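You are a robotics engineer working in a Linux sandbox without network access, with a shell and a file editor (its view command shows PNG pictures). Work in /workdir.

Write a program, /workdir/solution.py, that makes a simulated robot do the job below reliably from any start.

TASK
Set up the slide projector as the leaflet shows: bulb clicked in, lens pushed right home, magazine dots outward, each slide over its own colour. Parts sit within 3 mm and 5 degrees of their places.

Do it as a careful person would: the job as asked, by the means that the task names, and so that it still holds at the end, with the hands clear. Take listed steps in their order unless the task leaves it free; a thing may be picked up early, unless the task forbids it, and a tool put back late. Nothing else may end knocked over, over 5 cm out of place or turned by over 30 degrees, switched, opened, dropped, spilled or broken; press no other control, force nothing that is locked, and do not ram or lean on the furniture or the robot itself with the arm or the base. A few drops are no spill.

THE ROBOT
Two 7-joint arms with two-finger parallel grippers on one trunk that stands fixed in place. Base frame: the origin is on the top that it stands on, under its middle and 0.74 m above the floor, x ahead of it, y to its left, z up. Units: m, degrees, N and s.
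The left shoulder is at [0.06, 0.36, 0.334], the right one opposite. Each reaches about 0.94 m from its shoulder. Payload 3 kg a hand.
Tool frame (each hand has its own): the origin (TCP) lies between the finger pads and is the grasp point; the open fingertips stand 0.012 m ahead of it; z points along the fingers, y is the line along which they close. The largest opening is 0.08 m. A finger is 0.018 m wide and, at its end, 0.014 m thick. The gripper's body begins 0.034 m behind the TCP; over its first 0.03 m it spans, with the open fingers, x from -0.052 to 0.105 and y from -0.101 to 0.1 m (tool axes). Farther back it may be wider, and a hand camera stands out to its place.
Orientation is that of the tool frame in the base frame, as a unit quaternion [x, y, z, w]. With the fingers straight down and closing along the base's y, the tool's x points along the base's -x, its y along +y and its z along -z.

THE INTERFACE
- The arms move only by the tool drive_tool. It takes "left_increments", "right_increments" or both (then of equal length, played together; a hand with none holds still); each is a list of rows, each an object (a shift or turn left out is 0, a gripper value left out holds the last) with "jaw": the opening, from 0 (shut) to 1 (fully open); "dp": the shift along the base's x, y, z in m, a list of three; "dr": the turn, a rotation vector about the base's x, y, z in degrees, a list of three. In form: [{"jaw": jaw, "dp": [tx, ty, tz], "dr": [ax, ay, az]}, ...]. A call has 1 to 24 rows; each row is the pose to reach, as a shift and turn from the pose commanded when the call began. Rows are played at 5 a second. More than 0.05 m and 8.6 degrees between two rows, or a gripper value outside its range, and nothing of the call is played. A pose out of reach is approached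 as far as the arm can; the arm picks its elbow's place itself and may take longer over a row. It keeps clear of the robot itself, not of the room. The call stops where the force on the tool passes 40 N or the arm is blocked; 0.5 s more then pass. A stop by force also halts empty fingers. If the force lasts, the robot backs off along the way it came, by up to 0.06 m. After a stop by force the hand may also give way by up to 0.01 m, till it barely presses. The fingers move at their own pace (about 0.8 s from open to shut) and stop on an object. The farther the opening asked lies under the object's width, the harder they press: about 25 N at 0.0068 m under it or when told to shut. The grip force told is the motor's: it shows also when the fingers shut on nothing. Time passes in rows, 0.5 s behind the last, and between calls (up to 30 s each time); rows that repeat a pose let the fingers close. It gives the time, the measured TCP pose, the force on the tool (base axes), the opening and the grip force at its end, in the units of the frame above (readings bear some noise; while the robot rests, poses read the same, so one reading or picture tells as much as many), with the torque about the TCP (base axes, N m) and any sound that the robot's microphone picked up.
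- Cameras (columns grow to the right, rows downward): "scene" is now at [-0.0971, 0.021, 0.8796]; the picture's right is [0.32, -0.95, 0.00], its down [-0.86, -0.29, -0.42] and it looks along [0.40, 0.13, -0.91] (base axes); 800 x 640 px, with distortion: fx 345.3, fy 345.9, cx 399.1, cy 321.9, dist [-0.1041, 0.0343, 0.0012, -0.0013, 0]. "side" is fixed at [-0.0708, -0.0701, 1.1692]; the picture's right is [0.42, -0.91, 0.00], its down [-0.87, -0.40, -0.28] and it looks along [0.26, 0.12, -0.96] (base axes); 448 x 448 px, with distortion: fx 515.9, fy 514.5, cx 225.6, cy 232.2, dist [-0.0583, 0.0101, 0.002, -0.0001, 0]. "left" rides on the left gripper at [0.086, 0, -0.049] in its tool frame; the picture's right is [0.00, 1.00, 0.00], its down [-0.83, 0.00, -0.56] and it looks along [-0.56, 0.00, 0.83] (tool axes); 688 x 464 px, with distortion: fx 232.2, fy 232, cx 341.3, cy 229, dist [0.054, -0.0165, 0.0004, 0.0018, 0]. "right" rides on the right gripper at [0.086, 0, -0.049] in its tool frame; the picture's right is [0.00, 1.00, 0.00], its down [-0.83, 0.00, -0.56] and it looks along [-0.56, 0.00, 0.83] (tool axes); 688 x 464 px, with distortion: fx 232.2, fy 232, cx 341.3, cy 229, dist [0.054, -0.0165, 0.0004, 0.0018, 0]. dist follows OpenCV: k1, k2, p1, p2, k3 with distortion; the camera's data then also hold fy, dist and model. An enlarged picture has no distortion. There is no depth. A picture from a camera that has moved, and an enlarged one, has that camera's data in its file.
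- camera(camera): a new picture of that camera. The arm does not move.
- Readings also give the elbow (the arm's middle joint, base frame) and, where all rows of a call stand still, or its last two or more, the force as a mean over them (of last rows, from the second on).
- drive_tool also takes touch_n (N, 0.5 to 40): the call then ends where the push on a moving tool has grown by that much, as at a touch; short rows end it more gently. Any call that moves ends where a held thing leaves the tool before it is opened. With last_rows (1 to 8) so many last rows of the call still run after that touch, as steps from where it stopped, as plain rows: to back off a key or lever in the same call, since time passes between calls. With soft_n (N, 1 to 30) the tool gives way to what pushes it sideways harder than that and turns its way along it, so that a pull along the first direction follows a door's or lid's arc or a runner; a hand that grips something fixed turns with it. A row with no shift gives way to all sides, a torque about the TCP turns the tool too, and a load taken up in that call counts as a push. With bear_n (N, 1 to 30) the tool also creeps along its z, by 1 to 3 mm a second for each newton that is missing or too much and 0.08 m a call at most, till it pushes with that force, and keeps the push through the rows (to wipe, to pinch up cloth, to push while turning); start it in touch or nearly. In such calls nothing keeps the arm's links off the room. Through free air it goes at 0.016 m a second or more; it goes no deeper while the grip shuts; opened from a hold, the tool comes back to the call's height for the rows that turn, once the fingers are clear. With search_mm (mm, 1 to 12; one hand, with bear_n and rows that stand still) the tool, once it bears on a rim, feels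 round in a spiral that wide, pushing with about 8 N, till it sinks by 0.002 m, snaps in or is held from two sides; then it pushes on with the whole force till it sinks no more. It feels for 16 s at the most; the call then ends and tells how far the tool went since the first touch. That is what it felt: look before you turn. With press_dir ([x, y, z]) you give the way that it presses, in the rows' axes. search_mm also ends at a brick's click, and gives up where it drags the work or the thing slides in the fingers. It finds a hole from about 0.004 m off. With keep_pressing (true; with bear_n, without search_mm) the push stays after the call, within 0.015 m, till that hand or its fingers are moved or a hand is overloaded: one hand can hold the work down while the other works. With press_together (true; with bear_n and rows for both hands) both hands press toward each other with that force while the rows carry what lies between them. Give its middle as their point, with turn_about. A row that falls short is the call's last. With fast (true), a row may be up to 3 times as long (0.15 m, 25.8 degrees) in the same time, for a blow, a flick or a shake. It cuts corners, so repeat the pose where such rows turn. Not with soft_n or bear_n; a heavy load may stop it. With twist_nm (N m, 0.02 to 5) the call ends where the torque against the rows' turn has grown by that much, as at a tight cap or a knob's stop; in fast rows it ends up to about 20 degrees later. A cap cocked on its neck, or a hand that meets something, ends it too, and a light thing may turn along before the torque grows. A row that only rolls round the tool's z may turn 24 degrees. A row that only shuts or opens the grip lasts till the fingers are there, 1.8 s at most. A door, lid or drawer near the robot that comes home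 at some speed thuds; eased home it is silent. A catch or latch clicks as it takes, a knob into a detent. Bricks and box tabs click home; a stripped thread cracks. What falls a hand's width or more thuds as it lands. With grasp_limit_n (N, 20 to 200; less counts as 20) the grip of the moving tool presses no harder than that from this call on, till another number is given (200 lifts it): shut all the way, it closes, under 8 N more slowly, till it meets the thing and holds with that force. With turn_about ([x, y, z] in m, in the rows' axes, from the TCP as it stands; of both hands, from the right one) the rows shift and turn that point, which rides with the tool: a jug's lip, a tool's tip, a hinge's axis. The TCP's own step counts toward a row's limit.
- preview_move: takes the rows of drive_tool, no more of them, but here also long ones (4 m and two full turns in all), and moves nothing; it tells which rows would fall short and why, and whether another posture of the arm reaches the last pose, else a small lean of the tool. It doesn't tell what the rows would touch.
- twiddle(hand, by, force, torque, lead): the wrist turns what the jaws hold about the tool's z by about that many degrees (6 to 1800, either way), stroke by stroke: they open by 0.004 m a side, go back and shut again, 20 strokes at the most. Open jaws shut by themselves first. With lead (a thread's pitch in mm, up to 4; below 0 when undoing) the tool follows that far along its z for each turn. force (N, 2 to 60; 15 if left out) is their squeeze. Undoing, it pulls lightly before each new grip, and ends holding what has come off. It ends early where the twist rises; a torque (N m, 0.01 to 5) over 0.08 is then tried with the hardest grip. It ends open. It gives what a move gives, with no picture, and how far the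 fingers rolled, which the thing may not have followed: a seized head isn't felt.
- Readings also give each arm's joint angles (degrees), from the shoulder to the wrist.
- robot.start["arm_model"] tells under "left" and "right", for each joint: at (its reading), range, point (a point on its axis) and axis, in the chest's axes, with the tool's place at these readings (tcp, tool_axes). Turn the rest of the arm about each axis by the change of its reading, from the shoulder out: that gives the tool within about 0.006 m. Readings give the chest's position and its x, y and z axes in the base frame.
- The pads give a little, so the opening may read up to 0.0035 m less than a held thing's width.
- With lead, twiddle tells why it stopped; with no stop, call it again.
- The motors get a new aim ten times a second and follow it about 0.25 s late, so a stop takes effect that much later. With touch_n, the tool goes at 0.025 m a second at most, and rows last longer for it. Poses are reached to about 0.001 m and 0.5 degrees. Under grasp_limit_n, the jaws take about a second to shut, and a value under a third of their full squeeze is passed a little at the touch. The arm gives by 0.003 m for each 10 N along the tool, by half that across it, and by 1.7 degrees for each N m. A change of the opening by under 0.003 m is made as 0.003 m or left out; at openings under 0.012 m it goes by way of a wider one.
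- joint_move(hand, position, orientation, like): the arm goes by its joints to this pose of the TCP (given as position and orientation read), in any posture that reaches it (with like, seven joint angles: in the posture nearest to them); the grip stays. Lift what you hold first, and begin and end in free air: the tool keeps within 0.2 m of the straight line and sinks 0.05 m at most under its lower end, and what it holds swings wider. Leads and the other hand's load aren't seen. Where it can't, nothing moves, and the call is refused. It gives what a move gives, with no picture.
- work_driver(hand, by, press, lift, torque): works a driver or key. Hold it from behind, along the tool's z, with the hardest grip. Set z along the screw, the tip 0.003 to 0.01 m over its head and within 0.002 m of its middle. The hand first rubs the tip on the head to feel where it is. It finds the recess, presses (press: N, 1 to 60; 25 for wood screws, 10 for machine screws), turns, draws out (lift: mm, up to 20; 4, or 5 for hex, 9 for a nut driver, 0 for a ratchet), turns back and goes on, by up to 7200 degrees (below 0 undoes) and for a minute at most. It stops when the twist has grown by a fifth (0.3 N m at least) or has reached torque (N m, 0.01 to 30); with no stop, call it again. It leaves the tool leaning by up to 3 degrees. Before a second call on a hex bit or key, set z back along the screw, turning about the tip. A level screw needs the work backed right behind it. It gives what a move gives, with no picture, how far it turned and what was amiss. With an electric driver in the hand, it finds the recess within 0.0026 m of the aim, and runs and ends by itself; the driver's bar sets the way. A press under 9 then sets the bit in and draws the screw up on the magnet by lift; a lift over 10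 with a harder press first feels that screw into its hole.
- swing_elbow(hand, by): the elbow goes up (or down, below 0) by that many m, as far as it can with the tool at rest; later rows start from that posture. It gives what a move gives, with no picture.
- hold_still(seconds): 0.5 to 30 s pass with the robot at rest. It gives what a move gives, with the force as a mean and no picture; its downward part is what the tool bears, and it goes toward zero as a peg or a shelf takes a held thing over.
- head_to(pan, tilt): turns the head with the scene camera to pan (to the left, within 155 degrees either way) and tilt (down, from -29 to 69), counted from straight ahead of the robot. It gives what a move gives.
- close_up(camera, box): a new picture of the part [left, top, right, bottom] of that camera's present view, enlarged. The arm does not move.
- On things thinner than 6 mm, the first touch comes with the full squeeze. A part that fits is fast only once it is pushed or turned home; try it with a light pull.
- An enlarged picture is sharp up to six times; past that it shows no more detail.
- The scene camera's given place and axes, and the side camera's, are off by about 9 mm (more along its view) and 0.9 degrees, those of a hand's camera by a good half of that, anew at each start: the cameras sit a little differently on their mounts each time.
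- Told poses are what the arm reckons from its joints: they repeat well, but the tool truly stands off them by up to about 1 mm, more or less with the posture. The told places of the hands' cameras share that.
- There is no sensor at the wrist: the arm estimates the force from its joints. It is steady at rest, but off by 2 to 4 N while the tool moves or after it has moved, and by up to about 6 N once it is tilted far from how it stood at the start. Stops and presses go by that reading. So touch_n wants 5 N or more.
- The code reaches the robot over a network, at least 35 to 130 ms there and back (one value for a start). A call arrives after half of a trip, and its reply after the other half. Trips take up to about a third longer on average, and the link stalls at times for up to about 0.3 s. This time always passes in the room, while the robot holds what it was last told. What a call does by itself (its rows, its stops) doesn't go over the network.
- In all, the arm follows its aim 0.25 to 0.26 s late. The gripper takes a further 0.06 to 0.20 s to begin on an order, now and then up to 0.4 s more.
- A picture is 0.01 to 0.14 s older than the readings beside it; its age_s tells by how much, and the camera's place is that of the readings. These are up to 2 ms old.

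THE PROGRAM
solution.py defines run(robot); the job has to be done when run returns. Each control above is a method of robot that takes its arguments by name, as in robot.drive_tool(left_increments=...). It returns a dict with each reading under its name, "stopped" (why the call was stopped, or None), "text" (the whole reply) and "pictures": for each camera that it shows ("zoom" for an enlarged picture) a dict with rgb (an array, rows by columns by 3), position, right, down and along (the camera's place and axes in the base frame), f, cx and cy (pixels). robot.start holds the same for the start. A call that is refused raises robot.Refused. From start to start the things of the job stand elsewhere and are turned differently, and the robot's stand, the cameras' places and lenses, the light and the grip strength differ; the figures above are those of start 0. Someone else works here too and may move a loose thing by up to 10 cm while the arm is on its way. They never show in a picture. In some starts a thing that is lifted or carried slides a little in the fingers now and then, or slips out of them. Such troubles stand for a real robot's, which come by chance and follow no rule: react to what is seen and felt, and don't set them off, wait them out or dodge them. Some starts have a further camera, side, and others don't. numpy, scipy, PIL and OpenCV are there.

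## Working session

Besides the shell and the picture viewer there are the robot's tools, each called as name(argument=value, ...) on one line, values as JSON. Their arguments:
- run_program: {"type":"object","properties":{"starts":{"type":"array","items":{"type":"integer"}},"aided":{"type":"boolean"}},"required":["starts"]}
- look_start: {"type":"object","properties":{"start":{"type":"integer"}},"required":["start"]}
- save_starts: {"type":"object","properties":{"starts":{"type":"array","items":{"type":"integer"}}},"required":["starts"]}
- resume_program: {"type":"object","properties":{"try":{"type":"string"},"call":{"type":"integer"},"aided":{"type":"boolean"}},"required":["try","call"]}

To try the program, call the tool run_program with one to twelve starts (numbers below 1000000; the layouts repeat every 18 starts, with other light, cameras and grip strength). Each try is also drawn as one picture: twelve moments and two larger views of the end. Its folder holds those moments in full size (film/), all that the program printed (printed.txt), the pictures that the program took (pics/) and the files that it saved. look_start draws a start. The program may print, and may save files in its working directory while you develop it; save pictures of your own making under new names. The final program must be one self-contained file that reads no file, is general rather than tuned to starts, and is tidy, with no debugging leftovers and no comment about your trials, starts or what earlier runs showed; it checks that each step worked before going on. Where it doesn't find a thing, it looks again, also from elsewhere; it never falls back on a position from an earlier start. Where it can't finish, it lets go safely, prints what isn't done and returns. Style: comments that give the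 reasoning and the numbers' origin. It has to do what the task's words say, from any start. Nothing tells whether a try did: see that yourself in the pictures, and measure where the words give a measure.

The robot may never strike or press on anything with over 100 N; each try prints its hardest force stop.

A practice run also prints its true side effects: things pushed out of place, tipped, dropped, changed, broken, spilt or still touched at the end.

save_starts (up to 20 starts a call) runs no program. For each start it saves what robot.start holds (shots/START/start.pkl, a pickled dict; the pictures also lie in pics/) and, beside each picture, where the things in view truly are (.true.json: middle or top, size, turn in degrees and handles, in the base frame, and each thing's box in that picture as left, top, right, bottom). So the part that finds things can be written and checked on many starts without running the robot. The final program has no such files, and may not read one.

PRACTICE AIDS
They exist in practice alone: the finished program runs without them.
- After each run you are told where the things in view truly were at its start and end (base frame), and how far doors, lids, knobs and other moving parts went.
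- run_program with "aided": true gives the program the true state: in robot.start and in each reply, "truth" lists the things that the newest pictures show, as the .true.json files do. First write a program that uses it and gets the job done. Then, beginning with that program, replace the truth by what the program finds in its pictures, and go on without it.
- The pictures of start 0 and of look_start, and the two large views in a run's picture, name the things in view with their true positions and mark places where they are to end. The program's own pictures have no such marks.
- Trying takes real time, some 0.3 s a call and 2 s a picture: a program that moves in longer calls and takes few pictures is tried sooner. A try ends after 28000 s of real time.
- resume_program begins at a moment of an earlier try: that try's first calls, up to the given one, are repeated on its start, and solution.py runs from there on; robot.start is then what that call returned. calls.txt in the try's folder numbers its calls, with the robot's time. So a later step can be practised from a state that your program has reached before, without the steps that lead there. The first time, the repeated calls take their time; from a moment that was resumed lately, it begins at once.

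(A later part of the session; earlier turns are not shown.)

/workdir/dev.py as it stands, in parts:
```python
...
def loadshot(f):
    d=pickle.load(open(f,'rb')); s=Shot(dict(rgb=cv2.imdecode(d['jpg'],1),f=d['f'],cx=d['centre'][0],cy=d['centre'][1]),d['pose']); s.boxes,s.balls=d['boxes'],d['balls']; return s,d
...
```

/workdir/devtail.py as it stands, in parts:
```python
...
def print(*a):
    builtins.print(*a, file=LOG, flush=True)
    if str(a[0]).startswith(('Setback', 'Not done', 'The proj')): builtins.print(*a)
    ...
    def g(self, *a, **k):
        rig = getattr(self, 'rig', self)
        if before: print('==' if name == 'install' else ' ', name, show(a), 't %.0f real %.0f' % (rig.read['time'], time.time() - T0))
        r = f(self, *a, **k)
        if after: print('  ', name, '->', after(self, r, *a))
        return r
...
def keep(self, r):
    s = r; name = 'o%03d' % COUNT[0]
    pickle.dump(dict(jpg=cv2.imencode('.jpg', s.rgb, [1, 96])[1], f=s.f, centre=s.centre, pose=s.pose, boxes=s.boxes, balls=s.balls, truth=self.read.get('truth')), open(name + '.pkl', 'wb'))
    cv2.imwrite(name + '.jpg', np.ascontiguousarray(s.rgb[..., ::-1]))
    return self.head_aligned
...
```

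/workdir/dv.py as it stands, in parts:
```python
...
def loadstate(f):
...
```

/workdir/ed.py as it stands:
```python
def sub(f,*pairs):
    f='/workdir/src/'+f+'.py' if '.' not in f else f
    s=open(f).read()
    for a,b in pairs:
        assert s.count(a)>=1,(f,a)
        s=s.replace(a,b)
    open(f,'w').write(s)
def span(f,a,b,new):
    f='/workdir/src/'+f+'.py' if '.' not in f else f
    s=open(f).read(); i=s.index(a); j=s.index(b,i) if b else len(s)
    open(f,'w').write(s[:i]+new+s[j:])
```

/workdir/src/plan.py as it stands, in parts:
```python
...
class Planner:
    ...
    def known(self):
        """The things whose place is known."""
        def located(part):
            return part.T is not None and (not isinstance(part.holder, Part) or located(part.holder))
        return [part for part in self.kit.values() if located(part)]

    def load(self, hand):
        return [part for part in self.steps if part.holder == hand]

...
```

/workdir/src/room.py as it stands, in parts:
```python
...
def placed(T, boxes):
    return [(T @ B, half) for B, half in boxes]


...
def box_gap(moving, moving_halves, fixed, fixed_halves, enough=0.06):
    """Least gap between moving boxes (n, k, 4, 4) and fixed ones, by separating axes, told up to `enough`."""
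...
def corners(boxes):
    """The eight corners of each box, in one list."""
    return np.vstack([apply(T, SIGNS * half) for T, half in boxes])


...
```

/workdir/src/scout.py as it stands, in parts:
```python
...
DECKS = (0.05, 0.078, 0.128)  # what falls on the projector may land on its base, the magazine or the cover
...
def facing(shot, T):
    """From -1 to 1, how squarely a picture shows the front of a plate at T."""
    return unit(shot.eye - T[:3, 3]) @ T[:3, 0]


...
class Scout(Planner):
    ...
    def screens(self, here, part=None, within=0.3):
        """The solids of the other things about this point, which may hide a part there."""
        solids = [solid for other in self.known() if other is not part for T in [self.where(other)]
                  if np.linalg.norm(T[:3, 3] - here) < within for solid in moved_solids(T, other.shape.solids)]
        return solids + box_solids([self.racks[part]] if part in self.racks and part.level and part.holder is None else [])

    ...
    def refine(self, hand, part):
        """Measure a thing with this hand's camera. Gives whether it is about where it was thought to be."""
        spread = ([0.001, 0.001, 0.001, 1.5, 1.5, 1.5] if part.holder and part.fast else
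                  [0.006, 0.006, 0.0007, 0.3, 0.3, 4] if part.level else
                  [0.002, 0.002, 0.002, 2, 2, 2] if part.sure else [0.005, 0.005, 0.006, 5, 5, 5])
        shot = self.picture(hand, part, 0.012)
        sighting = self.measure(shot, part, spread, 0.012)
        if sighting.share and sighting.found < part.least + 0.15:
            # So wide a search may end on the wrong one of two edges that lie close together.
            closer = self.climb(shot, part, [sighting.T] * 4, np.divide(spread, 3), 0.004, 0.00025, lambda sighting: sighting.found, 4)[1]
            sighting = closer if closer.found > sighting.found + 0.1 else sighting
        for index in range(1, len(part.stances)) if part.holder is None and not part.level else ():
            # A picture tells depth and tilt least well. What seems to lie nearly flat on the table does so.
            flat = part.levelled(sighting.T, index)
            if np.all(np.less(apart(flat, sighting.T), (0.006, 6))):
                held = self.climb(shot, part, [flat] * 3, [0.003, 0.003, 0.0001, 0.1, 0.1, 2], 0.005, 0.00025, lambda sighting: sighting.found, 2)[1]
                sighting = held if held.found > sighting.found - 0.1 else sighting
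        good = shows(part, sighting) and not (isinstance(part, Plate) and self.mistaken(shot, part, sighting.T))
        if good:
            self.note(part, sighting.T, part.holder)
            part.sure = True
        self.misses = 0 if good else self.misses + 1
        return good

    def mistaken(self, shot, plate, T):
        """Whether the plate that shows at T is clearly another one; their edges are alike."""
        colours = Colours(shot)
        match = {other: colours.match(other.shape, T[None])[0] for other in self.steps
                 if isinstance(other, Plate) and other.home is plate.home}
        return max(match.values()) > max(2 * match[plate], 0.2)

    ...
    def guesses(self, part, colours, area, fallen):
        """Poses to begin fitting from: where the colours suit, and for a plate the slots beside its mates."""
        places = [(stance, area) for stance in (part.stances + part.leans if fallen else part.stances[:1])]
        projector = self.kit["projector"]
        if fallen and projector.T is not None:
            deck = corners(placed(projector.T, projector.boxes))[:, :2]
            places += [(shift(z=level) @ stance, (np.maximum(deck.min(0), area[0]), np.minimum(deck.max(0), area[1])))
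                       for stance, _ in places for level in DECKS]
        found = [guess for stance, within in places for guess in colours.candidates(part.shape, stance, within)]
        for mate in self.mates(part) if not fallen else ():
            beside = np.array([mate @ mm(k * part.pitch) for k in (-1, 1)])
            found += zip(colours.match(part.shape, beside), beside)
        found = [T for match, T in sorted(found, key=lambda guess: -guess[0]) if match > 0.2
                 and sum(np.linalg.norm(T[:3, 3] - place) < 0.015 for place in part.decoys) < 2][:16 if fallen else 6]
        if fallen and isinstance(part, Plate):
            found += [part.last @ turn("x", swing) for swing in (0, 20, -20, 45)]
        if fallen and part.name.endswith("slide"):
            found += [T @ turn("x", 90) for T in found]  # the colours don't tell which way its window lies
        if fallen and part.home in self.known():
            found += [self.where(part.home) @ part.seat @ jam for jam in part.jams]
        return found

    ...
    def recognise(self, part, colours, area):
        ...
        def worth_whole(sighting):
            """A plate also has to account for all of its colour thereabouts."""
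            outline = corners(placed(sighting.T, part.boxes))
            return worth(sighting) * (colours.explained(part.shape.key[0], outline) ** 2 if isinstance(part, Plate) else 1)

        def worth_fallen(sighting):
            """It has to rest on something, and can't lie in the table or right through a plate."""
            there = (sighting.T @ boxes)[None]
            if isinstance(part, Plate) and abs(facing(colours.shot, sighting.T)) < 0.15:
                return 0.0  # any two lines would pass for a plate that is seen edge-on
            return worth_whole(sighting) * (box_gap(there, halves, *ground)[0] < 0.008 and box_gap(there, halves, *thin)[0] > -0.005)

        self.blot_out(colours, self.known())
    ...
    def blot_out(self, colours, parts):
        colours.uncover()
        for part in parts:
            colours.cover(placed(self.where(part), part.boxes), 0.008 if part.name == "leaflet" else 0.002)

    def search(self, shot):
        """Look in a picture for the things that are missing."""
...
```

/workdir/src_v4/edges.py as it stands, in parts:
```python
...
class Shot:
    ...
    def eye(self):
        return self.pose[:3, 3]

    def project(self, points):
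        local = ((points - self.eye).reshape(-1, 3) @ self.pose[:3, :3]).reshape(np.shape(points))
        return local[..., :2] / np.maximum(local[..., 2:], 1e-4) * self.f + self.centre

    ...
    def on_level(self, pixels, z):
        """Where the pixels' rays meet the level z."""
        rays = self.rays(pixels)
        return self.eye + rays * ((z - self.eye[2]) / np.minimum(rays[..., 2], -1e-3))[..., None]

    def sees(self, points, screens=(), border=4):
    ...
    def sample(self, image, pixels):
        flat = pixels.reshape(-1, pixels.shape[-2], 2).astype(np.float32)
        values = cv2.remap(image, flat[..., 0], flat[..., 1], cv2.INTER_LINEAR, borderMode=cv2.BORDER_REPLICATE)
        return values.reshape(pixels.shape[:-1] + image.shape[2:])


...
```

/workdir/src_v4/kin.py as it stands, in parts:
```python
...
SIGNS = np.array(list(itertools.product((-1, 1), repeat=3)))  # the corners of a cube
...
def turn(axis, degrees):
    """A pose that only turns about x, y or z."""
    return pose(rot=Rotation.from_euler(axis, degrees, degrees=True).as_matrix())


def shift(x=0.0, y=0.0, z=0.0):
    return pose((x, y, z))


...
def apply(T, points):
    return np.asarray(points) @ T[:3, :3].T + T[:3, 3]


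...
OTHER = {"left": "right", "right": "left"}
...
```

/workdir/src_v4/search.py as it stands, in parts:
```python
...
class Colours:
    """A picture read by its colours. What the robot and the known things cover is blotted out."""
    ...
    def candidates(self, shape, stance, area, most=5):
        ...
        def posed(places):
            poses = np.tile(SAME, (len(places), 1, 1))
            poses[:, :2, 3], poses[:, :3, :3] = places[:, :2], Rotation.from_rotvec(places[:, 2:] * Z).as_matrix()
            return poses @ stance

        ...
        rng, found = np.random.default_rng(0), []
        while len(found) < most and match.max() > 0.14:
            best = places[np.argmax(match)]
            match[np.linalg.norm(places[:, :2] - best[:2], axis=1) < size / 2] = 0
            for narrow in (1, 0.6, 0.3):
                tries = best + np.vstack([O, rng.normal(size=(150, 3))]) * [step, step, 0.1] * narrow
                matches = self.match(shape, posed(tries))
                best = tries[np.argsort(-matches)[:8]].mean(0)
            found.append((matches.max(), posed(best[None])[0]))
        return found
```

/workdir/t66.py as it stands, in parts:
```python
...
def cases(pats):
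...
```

```bash
cd /workdir && cat t66.py dv.py devtail.py dropper.py mkdrop.sh; cat src/kin.py | head -60; sed -n 1,40p src/edges.py
```

```text
# offline test of finding fallen parts
from dv import *
import re,multiprocessing as mp
def cases(pats):
    out=[]
    for d in sorted(sum((glob.glob('runs/'+p) for p in pats),[])):
        states=sorted(glob.glob(d+'/s*.pkl')); k=0; seen=[]
        for l in open(d+'/log.txt'):
            m=re.match(r'\s*f(\d+)_(\S+) climb12 .*vs truth \[(.*)\]',l)
            if not m: continue
            n=int(m[1]); st=[s for s in states if int(s[-7:-4])<n]
            if not st: continue
            f=glob.glob(f'{d}/f{m[1]}_*.pkl')[0]; D=pickle.load(open(f,'rb'))
            tr=D['T'][:3,3]-np.array(m[3].split(),float)/1000
            key=(D['part'],*np.round(tr*50),*np.round(D['pose'][:3,3]*30),round(D['f']/200))
            if key in seen: continue
            seen.append(key); out.append((f,st[-1],tr))
    return out
def one(c):
    f,st,tr=c; shot,D=loadshot(f); J=loadstate(st); p=J.kit[D['part']]
    if p.T is not None: p.last=J.where(p)
    p.T=p.holder=None; p.decoys=[]; p.grip=p.grips[0]
    vis=shot.sees(tr+SIGNS*[0.018,0.018,0]+[0,0,0.006],J.screens(tr,p)).mean()
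    if vis<0.7: return None
    for o in J.kit.values():
        if o.holder in OTHER: o.T=o.holder=None
    t=time.time(); ok=J.recognise(p,Colours(shot),J.area)
    e=np.linalg.norm(p.T[:3,3]-tr)*1000 if ok else np.nan
    return f[5:-4],p.name,shot.size[0]>1000,e,time.time()-t,tr
if __name__=='__main__':
    C=cases(sys.argv[2:]); C=[c for c in C if re.search(sys.argv[1],c[0])]
    per={}
    C=[c for c in C if per.__setitem__(k:=(c[0][:18],*np.round(c[2]*50)),per.get(k,0)+1) or per[k]<=12]
    print(len(C))
    with mp.Pool(2) as P: R=[r for r in P.map(one,C,1) if r]
    for head in (True,False):
        e=np.array([r[3] for r in R if r[2]==head]); print('head' if head else 'hand',len(e),'right',(e<8).sum(),'near',((e>=8)&(e<45)).sum(),'wrong',(e>=45).sum(),'none',np.isnan(e).sum(),'t %.1f'%np.mean([r[4] for r in R if r[2]==head]))
    print('; '.join('%s%s %.0f'%(r[0][:3]+r[0][9:17],'H'*int(r[2]),r[3]) for r in R if not r[3]<8))
from dev import *
import dev; everything(); from dev import *
exec(open('devtail.py').read().split('_measure = ')[0].replace("LOG = open('log.txt', 'w')","LOG=sys.stdout").replace('def print','def _print'))
LAY=json.load(open('layouts.json'))
def truths(d,start):
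    tr=dict(truth_pose(t,t.get('azimuth',0)) for t in LAY[str(start%18)].values())
    tr.update(dict(truth_pose(t) for t in d.get('truth') or [] if 'yaw' in t and NAMES.get(t['name'],t['name'])!='bulb')); return tr
def loadstate(f):
    d=pickle.load(open(f,'rb')); rig=Rig.__new__(Rig); rig.read,rig.mount,rig.head=d['read'],d['mount'],d['head']; rig.rested=True
    J=Job(rig)
    for n,q in d['parts'].items():
        p=J.kit[n]
        for k in 'T level sure fast last decoys seat'.split(): setattr(p,k,q[k])
        p.holder=J.kit.get(q['holder'],q['holder'])
        if q['grip']: p.grip=(p.grips+p.spare+[Grip(*q['grip'])])[q['gi']]
    J.walls,J.bare,J.failures,J.area,J.table=d['walls'],d['bare'],d['failures'],d['area'],d['table']; J.racks={J.kit[n]:b for n,b in d['racks'].items()}
    return J
def gi(p,g): return ([x is g for x in p.grips+p.spare]+[True]).index(True)


# ================================================================ development harness
import pickle, time, sys, re
np.set_printoptions(precision=3, suppress=True, linewidth=200)
NAMES = {'slide projector': 'projector', 'condenser lens': 'condenser', 'lamp house cover': 'cover', 'projection lens': 'lens', 'slide magazine': 'magazine', 'projector bulb': 'bulb'}
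import builtins
LOG = open('log.txt', 'w')
def print(*a):
    builtins.print(*a, file=LOG, flush=True)
    if str(a[0]).startswith(('Setback', 'Not done', 'The proj')): builtins.print(*a)
COUNT = [0]; T0 = time.time()
def overlay(shot, shape, T, screens):
    im = np.ascontiguousarray(shot.rgb[..., ::-1])
    m = Marks(shape, T, shot, 0.001, screens, most=5000)
    if len(m.index):
        for p, a in zip(m.pixels, m.agreement(np.zeros(len(m.index)), 0.0005).max(1)):
            cv2.circle(im, tuple((p * 16).astype(int)), 16, (0, 255, 0) if a > 0.4 else (0, 0, 255), -1, cv2.LINE_AA, 4)
    return im
def truth_pose(t, bulb_yaw=0):
    n = NAMES.get(t['name'], t['name']); c = np.array(t['centre']); T = pose(c) @ turn('z', t['yaw'])
    if n == 'bulb': return n, pose(c) @ turn('z', bulb_yaw) @ turn('y', 90) if t['tilt'] > 45 else pose(c)
    if n == 'lens': return n, T @ turn('y', 90)
    if n in ('condenser', 'heat filter') or n.endswith(' slide'): return n, T
    return n, T @ shift(z=-t['size'][2] / 2)
_measure = Scout.measure
def measure(self, shot, part, spread, reach, axes=None, blur=0.00025, seeds=range(6)):
    who = sys._getframe(1).f_code.co_name
    r = _measure(self, shot, part, spread, reach, axes, blur, seeds)
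    if who == 'confirm' and (r.share < 0.15 or shows(part, r, True)): return r
    if who != 'fitted': record(self, shot, part, self.where(part), r, spread, reach, axes, who)
    return r
_climb = Scout.climb
def climb(self, shot, part, starts, spread, reach, blur, worth, rounds, axes=None):
    r = _climb(self, shot, part, starts, spread, reach, blur, worth, rounds, axes)
    if r[0] > 0 and (shot.size[0] < 1000 or part.last is not None) and r[1].found > 0.3: record(self, shot, part, starts[0], r[1], spread, reach, axes, 'climb%d w%.3f' % (rounds, r[0]))
    return r
Scout.climb = climb
def record(self, shot, part, T0, r, spread, reach, axes, who):
    T, found, share = r
    screens = self.screens(T0[:3, 3], part)
    COUNT[0] += 1
    name = 'f%03d_%s' % (COUNT[0], part.name.replace(' ', '_'))
    cv2.imwrite(name + '.jpg', overlay(shot, part.shape, T, screens))
    pickle.dump(dict(jpg=cv2.imencode('.jpg', shot.rgb, [1, 96])[1], f=shot.f, centre=shot.centre, pose=shot.pose, boxes=shot.boxes, balls=shot.balls, T0=T0, T=T, spread=spread, reach=reach, screens=screens, axes=axes, part=part.name, who=who, found=found, share=share), open(name + '.pkl', 'wb'))
    A = pose(T0[:3, 3]) if axes is None else axes
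    D = inv(A) @ T @ inv(T0) @ A
    tr = [truth_pose(t)[1][:3, 3] for t in self.rig.read.get('truth', []) if NAMES.get(t['name'], t['name']) == part.name]
    print('   ', name, who, 'found %.2f share %.2f' % (found, share), 'moved', (D[:3, 3] * 1000).round(1), Rotation.from_matrix(D[:3, :3]).as_rotvec(degrees=True).round(1), 'vs truth' if tr else '', ((T[:3, 3] - tr[0]) * 1000).round(1) if tr else '')
Scout.measure = measure
_do = Rig.do
SKIP = re.compile(r'^(hardest press|left_|right_|chest|head pan|time:|stops so far|(left|right) joints allow)')
SEEN = {}
def do(self, control, **a):
    try: r = _do(self, control, **a)
    except Setback as e:
        print('      > REFUSED', control, str(e)[:150]); raise
    for t in r.get('truth') or []:
        n = NAMES.get(t['name'], t['name']); c = np.array(t.get('centre', [0, 0, 0])); p = JOB[0].kit.get(n) if JOB[0] else None
        if p is not None and p.holder in OTHER: SEEN.pop(n, None); continue
        if n in SEEN and np.linalg.norm(SEEN[n][0] - c) > 0.003: print('      ! TRULY MOVED', n, ((c - SEEN[n][0]) * 1000).round(), 'between', SEEN[n][1], r.get('time'), control)
        SEEN[n] = c, r.get('time')
    if 'bear_n' in a and 'search_mm' not in a:
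        h = 'left' if 'left_increments' in a else 'right'; print('      > BEAR', h, r[h + '_position'], r[h + '_force'], len(a[h + '_increments']), np.round(a[h + '_increments'][-1]['dp'], 3))
    if control == 'joint_move' and np.abs(self.angles(a['hand']) - a['like']).max() > 8: print('      > unlike', (self.angles(a['hand']) - a['like']).round())
    if control not in ('close_up', 'preview_move'):
        for l in r.get('text', '').split('\n'):
            if l and not SKIP.match(l):
                print('      >', control, '%.1f' % r.get('time', 0), l.replace('the force on the tool changed by as much as was asked', 'TOUCH').replace("; the commanded pose now lies on the row's line, as far along as the tool got", '')[:200])
    return r
Rig.do = do
def show(x):
    if isinstance(x, Part): return x.name
    if isinstance(x, Visit): return 'visit %.1f %s' % (x.cost, x.angles.round() if x.poses else '')
    if isinstance(x, Grip): return 'grip w%.0f c%.1f' % (x.width * 1000, x.cost)
    if isinstance(x, (str, bool, np.bool_)) or x is None: return str(x)
    if isinstance(x, float): return '%.3g' % x
    if isinstance(x, tuple): return ' '.join(map(show, x))
    return ''
def trace(cls, name, before=True, after=None):
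    f = getattr(cls, name)
    def g(self, *a, **k):
        rig = getattr(self, 'rig', self)
        if before: print('==' if name == 'install' else ' ', name, show(a), 't %.0f real %.0f' % (rig.read['time'], time.time() - T0))
        r = f(self, *a, **k)
        if after: print('  ', name, '->', after(self, r, *a))
        return r
    setattr(cls, name, g)
def surveyed(self, r):
    tr = dict(truth_pose(t) for t in self.rig.read.get('truth', []) if 'yaw' in t)
    return '; '.join('%s %s%s' % (p.name, (self.where(p)[:3, 3] * 1000).round().astype(int), ' d%.0f' % (1000 * apart(self.where(p), tr[p.name])[0]) if p.name in tr else '') for p in self.known() if p.holder is None)
LAST = [None]
def keep(self, r):
    s = r; name = 'o%03d' % COUNT[0]
    pickle.dump(dict(jpg=cv2.imencode('.jpg', s.rgb, [1, 96])[1], f=s.f, centre=s.centre, pose=s.pose, boxes=s.boxes, balls=s.balls, truth=self.read.get('truth')), open(name + '.pkl', 'wb'))
    cv2.imwrite(name + '.jpg', np.ascontiguousarray(s.rgb[..., ::-1]))
    return self.head_aligned
for n in 'install put_in set_down hand_over clear_way drag recover inspect look_out show_side'.split(): trace(Job, n)
trace(Job, 'survey', True, surveyed)
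trace(Rig, 'overview', False, keep)
for n in 'plan_pick read_dots'.split(): trace(Job, n, False, lambda s, r, *a: show(a[:1]) + ' ' + show(r))
trace(Rig, 'calibrate', False, lambda s, r, h: '%s %s %s' % (h, r, (s.mount[h][:3, 3] * 1000).round(1)))
trace(Job, 'grasp', False, lambda s, r, h, *a: 'width %.1f' % (s.rig.width(h) * 1000))
trace(Job, 'push_home', False, lambda s, r, h, p, l, f: '%s off %s force %s' % (r, ((inv(s.where(p.home))[:3, :3] @ (s.rig.tool(h) - s.entry_poses(p, l, p.T)[-1])[:3, 3]) * 1000).round(1), s.rig.read[h + '_force']))
def dumpstate(job, name):
    def ref(h): return h.name if isinstance(h, Part) else h
    parts = {n: dict(T=p.T, holder=ref(p.holder), grip=tuple(p.grip) if p.grip else None, gi=([g is p.grip for g in p.grips + p.spare] + [True]).index(True), level=p.level, sure=p.sure, fast=p.fast, last=p.last, decoys=p.decoys, seat=p.seat) for n, p in job.kit.items()}
    read = {k: v for k, v in job.rig.read.items() if k != 'pictures'}
    pickle.dump(dict(parts=parts, walls=job.walls, racks={p.name: b for p, b in job.racks.items()}, bare=job.bare, failures=job.failures, area=job.area, table=job.table, read=read, mount=job.rig.mount, head=job.rig.head), open(name, 'wb'))
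JOB = [None]; _init = Job.__init__
def init(self, rig): _init(self, rig); JOB[0] = self
Job.__init__ = init
def sinit(self, *a):
    Exception.__init__(self, *a)
    if JOB[0]: dumpstate(JOB[0], 's%03d.pkl' % COUNT[0])
Setback.__init__ = sinit
_end = Job.end_shows
def end_shows(self, plate):
    pic = self.picture; box_ = []
    self.picture = lambda *a: box_.append(pic(*a)) or box_[-1]
    r = _end(self, plate); del self.picture
    shot, T = box_[0], self.where(plate)
    tips = apply(T, SIGNS * plate.boxes[0][1] * [0, 1, 1]); tip = tips[np.argmin(shot.project(tips)[:, 1])]
    beyond = unit(np.cross(shot.pose[:3, 0], tip - shot.eye)); along = np.arange(-0.005, 0.004, 0.0002)
    shown = shot.sample(shot.channels, shot.project(tip + along[:, None] * beyond)); d = np.linalg.norm((shown[4:] - shown[:-4]) * [0.4, 1, 1], axis=1); k = np.argmax(d > np.clip(0.55 * d.max(), 0.1, 0.2))
    record(self, shot, plate, T, Sighting(T, 0, 0), None, None, None, 'end %s at %.1f max %.2f' % (r, 1000 * along[2 + k + np.argmax(d[k:k + 5])], d.max()))
    return r
Job.end_shows = end_shows


# ================================================================ development: drops things on purpose
DROPS = %DROPS%
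ONLY = %ONLY%
RNG = np.random.default_rng()
_swing = Rig.swing
def swing(self, hand, goal):
    job = JOB[0]; load = job.load(hand)
    if load and DROPS.get(load[0].name, 0) > 0 and RNG.random() < 0.7:
        start = self.angles(hand)
        P = link_frames(hand, start + (goal - start) * np.linspace(0, 1, 200)[:, None])[:, 7]
        keep = [0]
        for i in range(1, 200):
            d, a = apart(P[keep[-1]], P[i])
            if d > 0.04 or a > 7: keep.append(i)
        ok = [k for k in range(2, len(keep) - 1) if (P[keep[k]][:2, 3] > job.area[0] + [0.15, 0.1]).all() and (P[keep[k]][:2, 3] < job.area[1] - [0.2, 0.1]).all()]
        if ok:
            k = ok[RNG.integers(len(ok))]
            DROPS[load[0].name] -= 1
            first = max(k - 3, 0)
            if first: _swing(self, hand, start + (goal - start) * keep[first] / 199)
            rows = self.rows(P[keep[first]], P[keep[first + 1:k + 3]])
            for r in rows[k - first - 1:]: r['jaw'] = min(self.width(hand) / 0.08 + 0.25, 1)
            print('  DROP', load[0].name, (P[keep[k]][:3, 3] * 1000).round())
            self.do('drive_tool', **{hand + '_increments': rows})
            self.jaws(hand, 0)
            job.note(load[0], job.where(load[0]), hand)
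            raise Setback('dropped on purpose')
    _swing(self, hand, goal)
Rig.swing = swing
_todo = Job.todo
Job.todo = lambda self: [p for p in _todo(self) if not ONLY or p.name in ONLY]
_surv = Job.survey
def surv(self):
    try: _surv(self)
    finally: print('   tilts', [(t['name'], round(t['tilt']), [round(c * 1000) for c in t['centre']]) for t in self.rig.read.get('truth', []) if NAMES.get(t['name'], t['name']) in DROPS and 'tilt' in t])
Job.survey = surv
#!/bin/bash
# usage: mkdrop.sh "{'cover':2}" "['cover']"
sed "s/%DROPS%/$1/; s/%ONLY%/$2/" dropper.py > /tmp/dropper_now.py && python3 build.py devtail.py /tmp/dropper_now.py
# ---------------------------------------------------------------- small geometry
SIGNS = np.array(list(itertools.product((-1, 1), repeat=3)))  # the corners of a cube
SAME = np.eye(4)


def unit(v):
    v = np.asarray(v, float)
    return v / np.linalg.norm(v, axis=-1, keepdims=True)


def pose(p=(0, 0, 0), rot=None):
    """A 4 x 4 pose from a place and a rotation matrix."""
    T = np.eye(4)
    T[:3, 3] = p
    if rot is not None:
        T[:3, :3] = rot
    return T


def turn(axis, degrees):
    """A pose that only turns about x, y or z."""
    return pose(rot=Rotation.from_euler(axis, degrees, degrees=True).as_matrix())


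def shift(x=0.0, y=0.0, z=0.0):
    return pose((x, y, z))


def twist(v):
    """The pose for a shift v[:3] and a rotation vector v[3:] (radians)."""
    return pose(v[:3], Rotation.from_rotvec(v[3:]).as_matrix())


def inv(T):
    return pose(-T[:3, :3].T @ T[:3, 3], T[:3, :3].T)


def squared(T):
    """The pose with its axes set at true right angles again; rounding errors would grow otherwise."""
    return pose(T[:3, 3], Rotation.from_matrix(T[:3, :3]).as_matrix())


def apply(T, points):
    return np.asarray(points) @ T[:3, :3].T + T[:3, 3]


def apart(A, B):
    """Distance (m) and angle (degrees) between two poses."""
    return (np.linalg.norm(A[:3, 3] - B[:3, 3]),
            np.degrees(Rotation.from_matrix(A[:3, :3].T @ B[:3, :3]).magnitude()))


def between(A, B, s):
    """The pose at the share s of the straight way from A to B."""
    v = Rotation.from_matrix(B[:3, :3] @ A[:3, :3].T).as_rotvec()
    return pose(A[:3, 3] + s * (B[:3, 3] - A[:3, 3]), Rotation.from_rotvec(s * v).as_matrix() @ A[:3, :3])


def yaw_of(T):
    return np.degrees(np.arctan2(T[1, 0], T[0, 0]))


# ---------------------------------------------------------------- fitting a part's edges to pictures
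class Shape:
    """A part as the camera sees it: points on its edges, and convex solids that hide what lies behind.

    Each point has the edge's direction, the normals of the two faces that meet there, a radius if the edge
    is rounded, and a tone. A rounded edge, and a cylinder's flank, show only as an outline. The tone says
    how the part differs from whatever lies beyond its outline (see Shot.channels); 0 stands for unknown.
    Its spots are points that show a colour from whichever side. All sizes are given in mm.
    """

    def __init__(self, spacing=2.0):
        self.spacing, self.rows, self.solids, self.spots, self.key = spacing, [], [], {}, None

    def paint(self, colour, *limits):
        """Spots all through a box; "not red" marks where the red has to end. The first box is what to look for."""
        ranges = [np.linspace(a, b, min(int(abs(b - a) / 6) + 1, 5)) for a, b in zip(limits[::2], limits[1::2])]
        spots = np.array(list(itertools.product(*ranges))) / 1000
        self.spots[colour] = np.vstack([self.spots.get(colour, spots[:0]), spots])
        self.key = self.key or (colour, spots.mean(0))

    def edge(self, points, along, normal1, normal2, radius=0.0, tone=(0, 0, 0), outline=False, printed=False):
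        points = np.atleast_2d(points) / 1000
        for side in (1, -1) if radius else (0,):
            columns = [along, normal1, normal2, tone, [radius / 1000, side, outline, printed]]
            self.rows.append(np.hstack([points] + [np.broadcast_to(c, (len(points), np.shape(c)[-1])) for c in columns]))

    def line(self, a, b, *args, **kwargs):
        a, b = np.array(a, float), np.array(b, float)
        n = max(1, int(round(np.linalg.norm(b - a) / self.spacing)))
        self.edge(a + (np.arange(n)[:, None] + 0.5) / n * (b - a), unit(b - a), *args, **kwargs)

    def solid(self, corners):
        planes = ConvexHull(np.array(corners, float) / 1000).equations
        self.solids.append(np.unique(planes.round(7), axis=0))

    def block(self, x0, x1, y0, y1, z0, z1, radius=0.0, edges=True, **kwargs):
        low, high = np.minimum([x0, y0, z0], [x1, y1, z1]), np.maximum([x0, y0, z0], [x1, y1, z1])
        middle, half = (low + high) / 2, (high - low) / 2 - radius
```

```bash
cd /workdir && cat dev.py && cat > t67.py <<'E'
# contact sheet of fallen-part cases
from t66 import *
C=cases(sys.argv[2:]); C=[c for c in C if re.search(sys.argv[1],c[0])]
per={}
C=[c for c in C if per.__setitem__(k:=(c[0][:18],*np.round(c[2]*50)),per.get(k,0)+1) or per[k]<=12]
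ims=[];keep=[]
for f,st,tr in C:
    shot,D=loadshot(f); J=loadstate(st); p=J.kit[D['part']]
    p.T=p.holder=None
    vis=shot.sees(tr+SIGNS*[0.018,0.018,0]+[0,0,0.006],J.screens(tr,p)).mean()
    if vis<0.7: continue
    c=shot.project(tr[None])[0]; r=0.06*shot.f/np.linalg.norm(tr-shot.eye)
    k=150/(2*r); M=np.array([[k,0,75-k*c[0]],[0,k,75-k*c[1]]])
    im=cv2.warpAffine(np.ascontiguousarray(shot.rgb[...,::-1]),M,(150,150),flags=cv2.INTER_AREA)
    cv2.putText(im,'%d %s'%(len(ims),f[5:8]+'/'+f[14:17]),(2,12),0,0.4,(0,255,255),1); ims.append(im); keep.append((f,st,tr))
pickle.dump(keep,open('cache/fallen.pkl','wb'))
while len(ims)%10: ims.append(ims[0]*0)
cv2.imwrite('v/a.png',np.vstack([np.hstack(ims[i:i+10]) for i in range(0,len(ims),10)]))
E
OMP_NUM_THREADS=1 python3 t67.py 'condenser|white' '046_*' '049_*' '050_*'
```

```text
import pickle,time,sys,json,glob,os
for f in ('head','kin','room','edges','parts','search'): exec(open(f'/workdir/src/{f}.py').read())
np.set_printoptions(precision=3,suppress=True,linewidth=200)
def draw(shot,items,scale=1,gain=1.0):
    im=cv2.resize(np.clip(shot.rgb[...,::-1]*float(gain),0,255).astype(np.uint8),None,fx=scale,fy=scale,interpolation=cv2.INTER_CUBIC)
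    for shape,T in items:
        m=Marks(shape,T,shot,0.001,most=5000)
        if not len(m.index): continue
        ag=m.agreement(np.zeros(len(m.index)),0.0005).max(1)
        for p,a in zip(m.pixels,ag):
            cv2.circle(im,tuple(((p+0.5)*scale*16-8).astype(int)),16,(0,255,0) if a>0.4 else (0,0,255),-1,cv2.LINE_AA,4)
    return im
def sheet(ims,cols,out='v/a.png',w=None):
    if w: ims=[cv2.resize(i,(w,int(i.shape[0]*w/i.shape[1])),interpolation=cv2.INTER_AREA) for i in ims]
    h=max(i.shape[0] for i in ims);w=max(i.shape[1] for i in ims)
    ims=[cv2.copyMakeBorder(i,0,h-i.shape[0],0,w-i.shape[1],cv2.BORDER_CONSTANT) for i in ims]
    while len(ims)%cols: ims.append(np.zeros_like(ims[0]))
    cv2.imwrite(out,np.vstack([np.hstack(ims[i:i+cols]) for i in range(0,len(ims),cols)]))
def loadshot(f):
    d=pickle.load(open(f,'rb')); s=Shot(dict(rgb=cv2.imdecode(d['jpg'],1),f=d['f'],cx=d['centre'][0],cy=d['centre'][1]),d['pose']); s.boxes,s.balls=d['boxes'],d['balls']; return s,d
def everything():
    for f in 'rig kit plan scout job'.split(): exec(open(f'/workdir/src/{f}.py').read(),globals())
```

View /workdir/v/a.png

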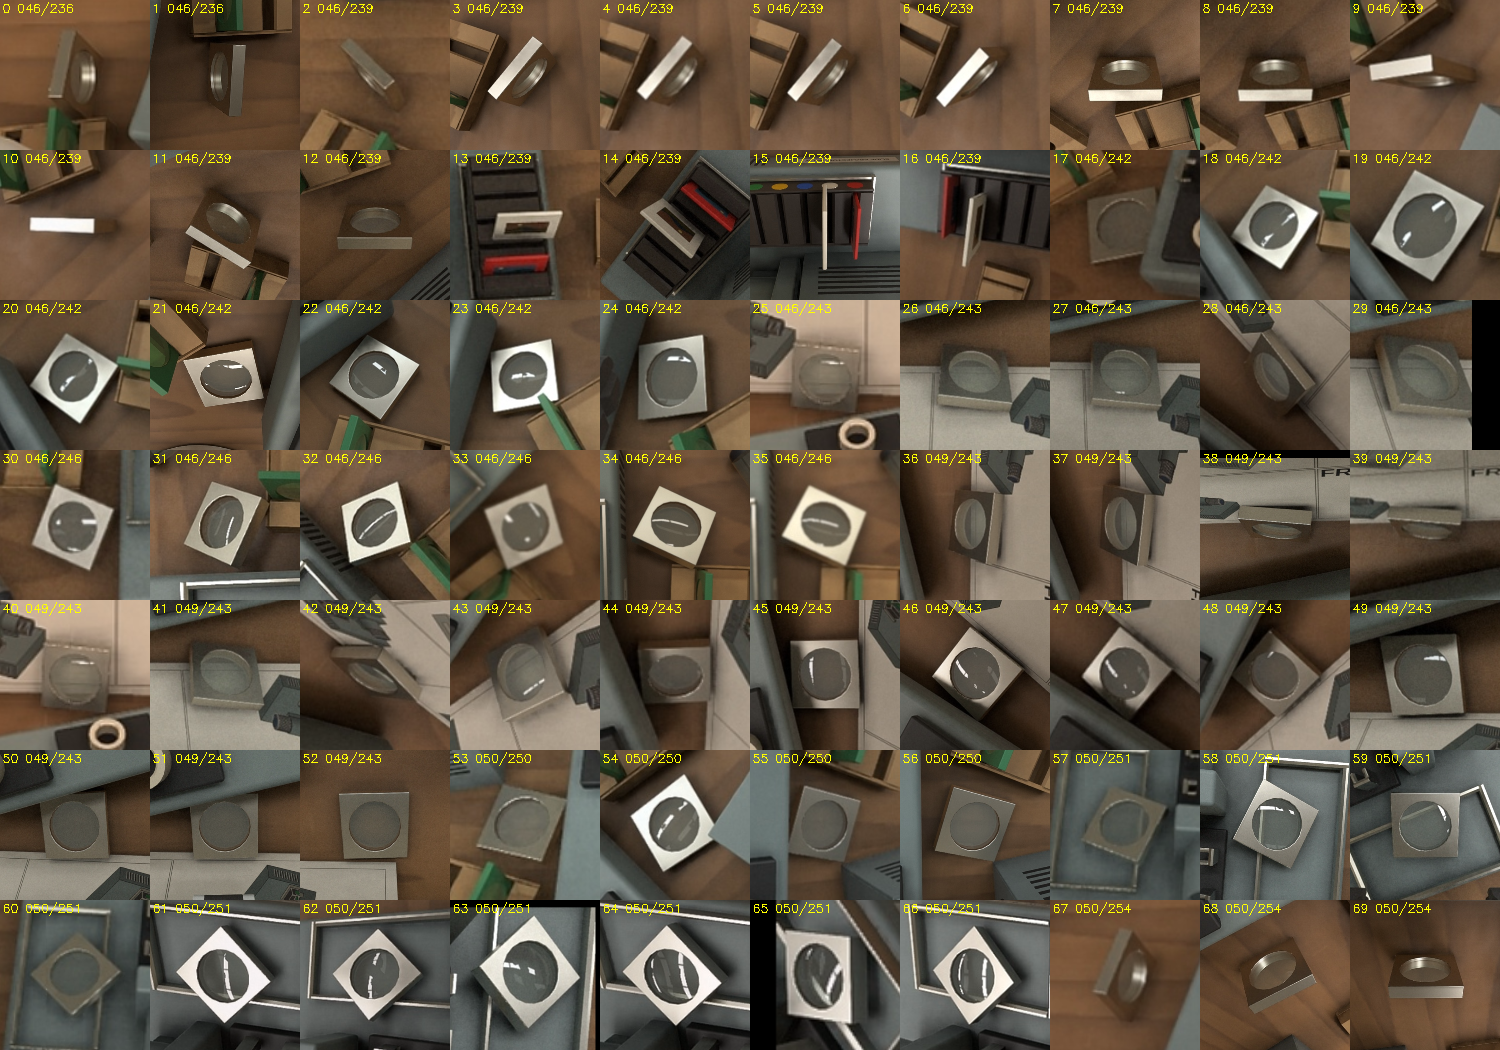

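```bash
cd /workdir && cat > t68.py <<'E'
# outline-based candidates for flat plates
from dv import *
import multiprocessing as mp
def outlines(colours, shape, stance, area, most=3):
    shot=colours.shot
    rows=np.vstack(shape.rows); points=apply(stance,rows[:,:3]); along=rows[:,3:6]@stance[:3,:3].T
    top=points[:,2].max(); upper=(points[:,2]>top-0.0015)&(abs(along[:,2])<0.1)
    step=0.0012
    x,y=(np.arange(a,b,step) for a,b in zip(*area))
    if min(len(x),len(y))<2: return []
    grid=np.stack(np.meshgrid(x,y,top),-1)[:,:,0]
    pixels=shot.project(grid)
    flat=shot.sample(cv2.GaussianBlur(shot.channels,(0,0),0.4*step*shot.f/np.linalg.norm(shot.eye-grid.mean((0,1)))),pixels)
    dx,dy=(cv2.Sobel(flat,-1,*d)/4 for d in ((1,0),(0,1)))
    twice=((dx+1j*dy)**2).sum(-1)
    twice=twice/(abs(twice)+0.06**2)*((pixels>0)&(pixels<shot.size)).all(-1)*(shot.sample(colours.covered,pixels)==0)
    best=np.zeros(twice.shape); which=np.zeros(twice.shape); n=34
    for yaw in range(0,180,6):
        R=turn('z',yaw); p=np.round(apply(R,points[upper])[:,:2]/step).astype(int)+n; d=apply(R,along[upper]); d=-(d[:,0]+1j*d[:,1])**2
        K=np.zeros((2*n+1,2*n+1),complex); np.add.at(K,(p[:,1],p[:,0]),d/len(d))
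        score=sum(cv2.filter2D(np.float32(f(twice)),-1,cv2.GaussianBlur(np.float32(f(K)),(0,0),0.7),borderType=cv2.BORDER_CONSTANT) for f in (np.real,np.imag))
        which[score>best]=yaw; best=np.maximum(best,score)
    found=[]
    for _ in range(most):
        i=np.unravel_index(np.argmax(best),best.shape)
        found.append((best[i],shift(*grid[i][:2])@turn('z',which[i])@stance))
        best[np.linalg.norm(grid-grid[i],axis=-1)<0.015]=0
    return found
def one(c):
    k,(f,st,tr)=c; shot,D=loadshot(f); J=loadstate(st); p=J.kit[D['part']]
    p.T=p.holder=None
    for o in J.kit.values():
        if o.holder in OTHER: o.T=o.holder=None
    col=Colours(shot); J.blot_out(col,[o for o in J.known() if isinstance(o,Plate)])
    view=shot.on_level(shot.size*np.array([[0,0],[0,1],[1,0],[1,1]]),0)[:,:2]
    area=np.maximum(J.area[0],view.min(0)),np.minimum(J.area[1],view.max(0))
    t=time.time(); F=outlines(col,p.shape,p.stances[1],area)
    pr=J.kit['projector']
    if pr.T is not None:
        deck=corners(placed(pr.T,pr.boxes))[:,:2]
        for l in DECKS: F+=outlines(col,p.shape,shift(z=l)@p.stances[1],(np.maximum(deck.min(0),area[0]),np.minimum(deck.max(0),area[1])))
    F.sort(key=lambda g:-g[0])
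    return '%d z%.0f t%.1f '%(k,tr[2]*1000,time.time()-t)+' '.join('%.2f/%.0f'%(s,1000*np.linalg.norm(T[:3,3]-tr)) for s,T in F[:4])
if __name__=='__main__':
    with mp.Pool(2) as P: print('\n'.join(P.map(one,list(enumerate(pickle.load(open('cache/fallen.pkl','rb'))))[13:67],1)))
E
OMP_NUM_THREADS=1 python3 t68.py
```

```text
13 z103 t4.7 0.54/351 0.48/37 0.47/101 0.47/124
14 z103 t2.1 0.57/28 0.54/44 0.47/36 0.46/54
15 z103 t1.4 0.46/113 0.43/156 0.41/56 0.41/72
16 z103 t2.8 0.61/56 0.59/44 0.50/85 0.48/238
17 z5 t4.5 0.60/1 0.47/187 0.47/204 0.45/266
18 z5 t2.2 0.87/1 0.38/120 0.38/182 0.38/103
19 z5 t2.7 0.86/2 0.53/186 0.48/186 0.47/191
20 z5 t2.2 0.87/1 0.41/78 0.41/143 0.38/111
21 z5 t0.7 0.84/1 0.27/59 0.27/48 0.17/105
22 z5 t1.2 0.87/1 0.36/131 0.36/126 0.30/85
23 z5 t2.0 0.82/2 0.50/158 0.48/187 0.43/76
24 z5 t1.2 0.82/1 0.48/108 0.43/101 0.41/159
25 z25 t4.5 0.47/207 0.47/215 0.47/133 0.46/161
26 z25 t0.9 0.50/131 0.50/167 0.50/173 0.49/144
27 z25 t0.8 0.50/159 0.50/219 0.47/21 0.42/92
28 z25 t2.1 0.43/92 0.40/94 0.36/98 0.35/104
29 z25 t1.0 0.43/170 0.41/71 0.41/315 0.35/101
30 z16 t4.3 0.75/12 0.50/181 0.48/156 0.47/168
31 z16 t1.4 0.50/11 0.50/110 0.50/131 0.47/101
32 z16 t2.8 0.68/11 0.45/85 0.44/117 0.39/80
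33 z16 t3.3 0.70/11 0.55/115 0.52/102 0.45/107
34 z16 t0.5 0.66/11 0.36/82 0.32/82 0.32/57
35 z16 t2.0 0.72/11 0.52/98 0.44/87 0.42/87
36 z25 t1.4 0.49/162 0.49/131 0.48/133 0.48/161
37 z25 t1.6 0.47/129 0.41/87 0.39/92 0.39/112
38 z25 t0.7 0.29/66 0.29/68 0.28/62 0.25/93
39 z25 t2.7 0.53/231 0.49/108 0.48/143 0.48/91
40 z25 t4.7 0.48/207 0.48/215 0.46/133 0.46/161
41 z25 t1.2 0.48/216 0.47/21 0.45/157 0.41/107
42 z25 t2.6 0.36/158 0.31/124 0.29/143 0.18/117
43 z25 t2.8 0.53/229 0.52/105 0.52/164 0.51/185
44 z9 t1.6 0.63/4 0.42/80 0.40/16 0.39/53
45 z9 t1.3 0.76/4 0.48/121 0.48/149 0.48/112
46 z9 t1.7 0.76/5 0.50/102 0.47/105 0.44/50
47 z9 t3.3 0.73/5 0.49/102 0.46/105 0.46/81
48 z9 t2.7 0.69/4 0.52/140 0.51/196 0.49/157
49 z9 t0.9 0.72/4 0.46/51 0.41/53 0.19/134
50 z9 t0.7 0.56/5 0.47/51 0.42/87 0.37/84
51 z9 t0.6 0.57/7 0.44/51 0.33/75 0.26/68
52 z5 t0.4 0.80/1 0.36/51 0.33/55 0.09/99
53 z5 t3.3 0.72/1 0.52/266 0.48/229 0.48/365
54 z5 t2.7 0.82/0 0.51/182 0.48/261 0.48/137
55 z5 t2.0 0.78/3 0.51/165 0.48/132 0.48/167
56 z5 t0.6 0.79/2 0.35/44 0.31/16 0.27/90
57 z62 t4.1 0.67/8 0.67/23 0.61/79 0.57/64
58 z62 t0.9 0.69/7 0.56/21 0.44/71 0.43/58
59 z62 t1.7 0.60/7 0.47/73 0.43/21 0.40/98
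60 z61 t4.5 0.70/25 0.64/6 0.62/80 0.56/62
61 z61 t1.7 0.72/6 0.65/29 0.51/117 0.49/136
62 z61 t2.2 0.77/7 0.60/25 0.51/28 0.49/90
63 z61 t1.4 0.76/8 0.50/93 0.49/67 0.49/145
64 z61 t1.7 0.68/6 0.63/34 0.49/66 0.46/101
65 z61 t2.8 0.54/7 0.48/53 0.45/19 0.42/42
66 z61 t2.0 0.71/6 0.59/31 0.48/139 0.47/102
```

```bash
cd /workdir && cp -r src src_v5pre && cat > e7.py <<'E'
from ed import *
sub('search',('''            found.append((matches.max(), posed(best[None])[0]))
        return found
''','''            found.append((matches.max(), posed(best[None])[0]))
        return found

    def outlines(self, shape, stance, area, step=0.0012):
        """The same for a plate that lies flat, by the lines of its upper face alone: metal may look any shade."""
        rows = np.vstack(shape.rows)
        points, along = apply(stance, rows[:, :3]), rows[:, 3:6] @ stance[:3, :3].T
        top = points[:, 2].max()
        upper = (points[:, 2] > top - 0.0015) & (abs(along[:, 2]) < 0.1)
        view = self.shot.on_level(self.shot.size * (SIGNS[:4, 1:] > 0), top)[:, :2]
        x, y = map(np.arange, np.maximum(area[0], view.min(0)), np.minimum(area[1], view.max(0)), [step] * 2)
        if min(len(x), len(y)) < 2:
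            return []
        grid = np.stack(np.meshgrid(x, y, top), -1)[:, :, 0]
        pixels = self.shot.project(grid)
        plan = self.shot.sample(cv2.GaussianBlur(self.shot.channels, (0, 0), 0.4 * step * self.shot.f / self.shot.eye[2]), pixels)
        # A direction is squared as a complex number, so that it doesn't matter which side of a line is brighter.
        lines = np.square((cv2.Sobel(plan, -1, 1, 0) + 1j * cv2.Sobel(plan, -1, 0, 1)) / 4).sum(-1)
        lines *= ((pixels > 0) & (pixels < self.shot.size)).all(-1) * (1 - self.shot.sample(self.covered, pixels)) / (abs(lines) + 0.06 ** 2)
        found = []
        for yaw in np.radians(range(0, 180, 6)):
            at, way = ((some[upper, 0] + 1j * some[upper, 1]) * np.exp(1j * yaw) for some in (points / step, along))
            pattern = np.zeros((69, 69), complex)
            np.add.at(pattern, (np.int32(at.imag + 34.5), np.int32(at.real + 34.5)), -way ** 2 / len(way))
            score = sum(cv2.filter2D(np.float32(half(lines)), -1, cv2.GaussianBlur(np.float32(half(pattern)), (0, 0), 0.7),
                                     borderType=cv2.BORDER_CONSTANT) for half in (np.real, np.imag))
            found.append((score.max(), shift(*grid.reshape(-1, 3)[np.argmax(score), :2]) @ turn("z", np.degrees(yaw)) @ stance))
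        return [guess for guess in sorted(found, key=lambda guess: -guess[0])[:2] if guess[0] > 0.5]
'''))
sub('scout',('''        if fallen and isinstance(part, Plate):
            found += [part.last @ turn("x", swing) for swing in (0, 20, -20, 45)]
''','''        if fallen and isinstance(part, Plate):
            found += [part.last @ turn("x", swing) for swing in (0, 20, -20, 45)]
            found += [T for stance, within in places if stance[2, 0] < -0.99 for _, T in colours.outlines(part.shape, stance, within)]
'''),
('''    def mistaken(self, shot, plate, T):
        """Whether the plate that shows at T is clearly another one; their edges are alike."""
        colours = Colours(shot)
''','''    def mistaken(self, colours, plate, T):
        """Whether the plate that shows at T is clearly another one; their edges are alike."""
'''),
('self.mistaken(shot, part, sighting.T))','self.mistaken(Colours(shot), part, sighting.T))'),
('''            if isinstance(part, Plate) and abs(facing(colours.shot, sighting.T)) < 0.15:
                return 0.0  # any two lines would pass for a plate that is seen edge-on
            return worth_whole(sighting) * (box_gap(there, halves, *ground)[0] < 0.008 and box_gap(there, halves, *thin)[0] > -0.005)
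''','''            value, front = worth_whole(sighting), abs(facing(colours.shot, sighting.T))
            if isinstance(part, Plate) and front < 0.15:
                return 0.0  # any two lines would pass for a plate that is seen edge-on
            if isinstance(part, Plate) and front > 0.6 and not self.mistaken(colours, part, sighting.T):
                value = max(value, max(sighting.found * min(sighting.share / 0.8, 1) - 0.55, 0) / 2)  # seen from the front, its edges suffice
            return value * (box_gap(there, halves, *ground)[0] < 0.008 and box_gap(there, halves, *thin)[0] > -0.005)
'''))
E
python3 e7.py && grep -n "mistaken" src/*.py devtail.py && time OMP_NUM_THREADS=1 python3 t66.py 'condenser|white' '046_*' '049_*' '050_*'
```

```text
src/scout.py:159:        good = shows(part, sighting) and not (isinstance(part, Plate) and self.mistaken(Colours(shot), part, sighting.T))
src/scout.py:166:    def mistaken(self, colours, plate, T):
src/scout.py:277:            if isinstance(part, Plate) and front > 0.6 and not self.mistaken(colours, part, sighting.T):
src/search.py:15:RIVALS = {"green": "jade", "jade": "green", "white": "grey", "grey": "white"}  # these are easily mistaken
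94
head 11 right 5 near 1 wrong 0 none 5 t 12.9
hand 59 right 31 near 4 wrong 2 none 22 t 7.0
046239/f007 nan; 046239/f008 nan; 046239/f028 nan; 046239/f029 385; 046239/f039 nan; 046239/f105 nan; 046239/f111 87; 046242/f007H 32; 046242/f022 42; 046243/f005H nan; 046243/f006 nan; 046243/f008 nan; 046243/f014 nan; 046243/f016 nan; 046246/f005H nan; 046246/f007 nan; 046246/f010 15; 049243/f018 nan; 049243/f020 24; 049243/f022 nan; 049243/f024 nan; 049243/f025H nan; 049243/f027 nan; 049243/f029 11; 049243/f030 nan; 049243/f076 nan; 049243/f080 nan; 049243/f082 nan; 049243/f084 nan; 049243/f087 nan; 049243/f089 nan; 050250/f023H nan; 050250/f025 nan; 050251/f004H nan
real	4m59.663s
user	9m41.215s
sys	0m2.204s
```

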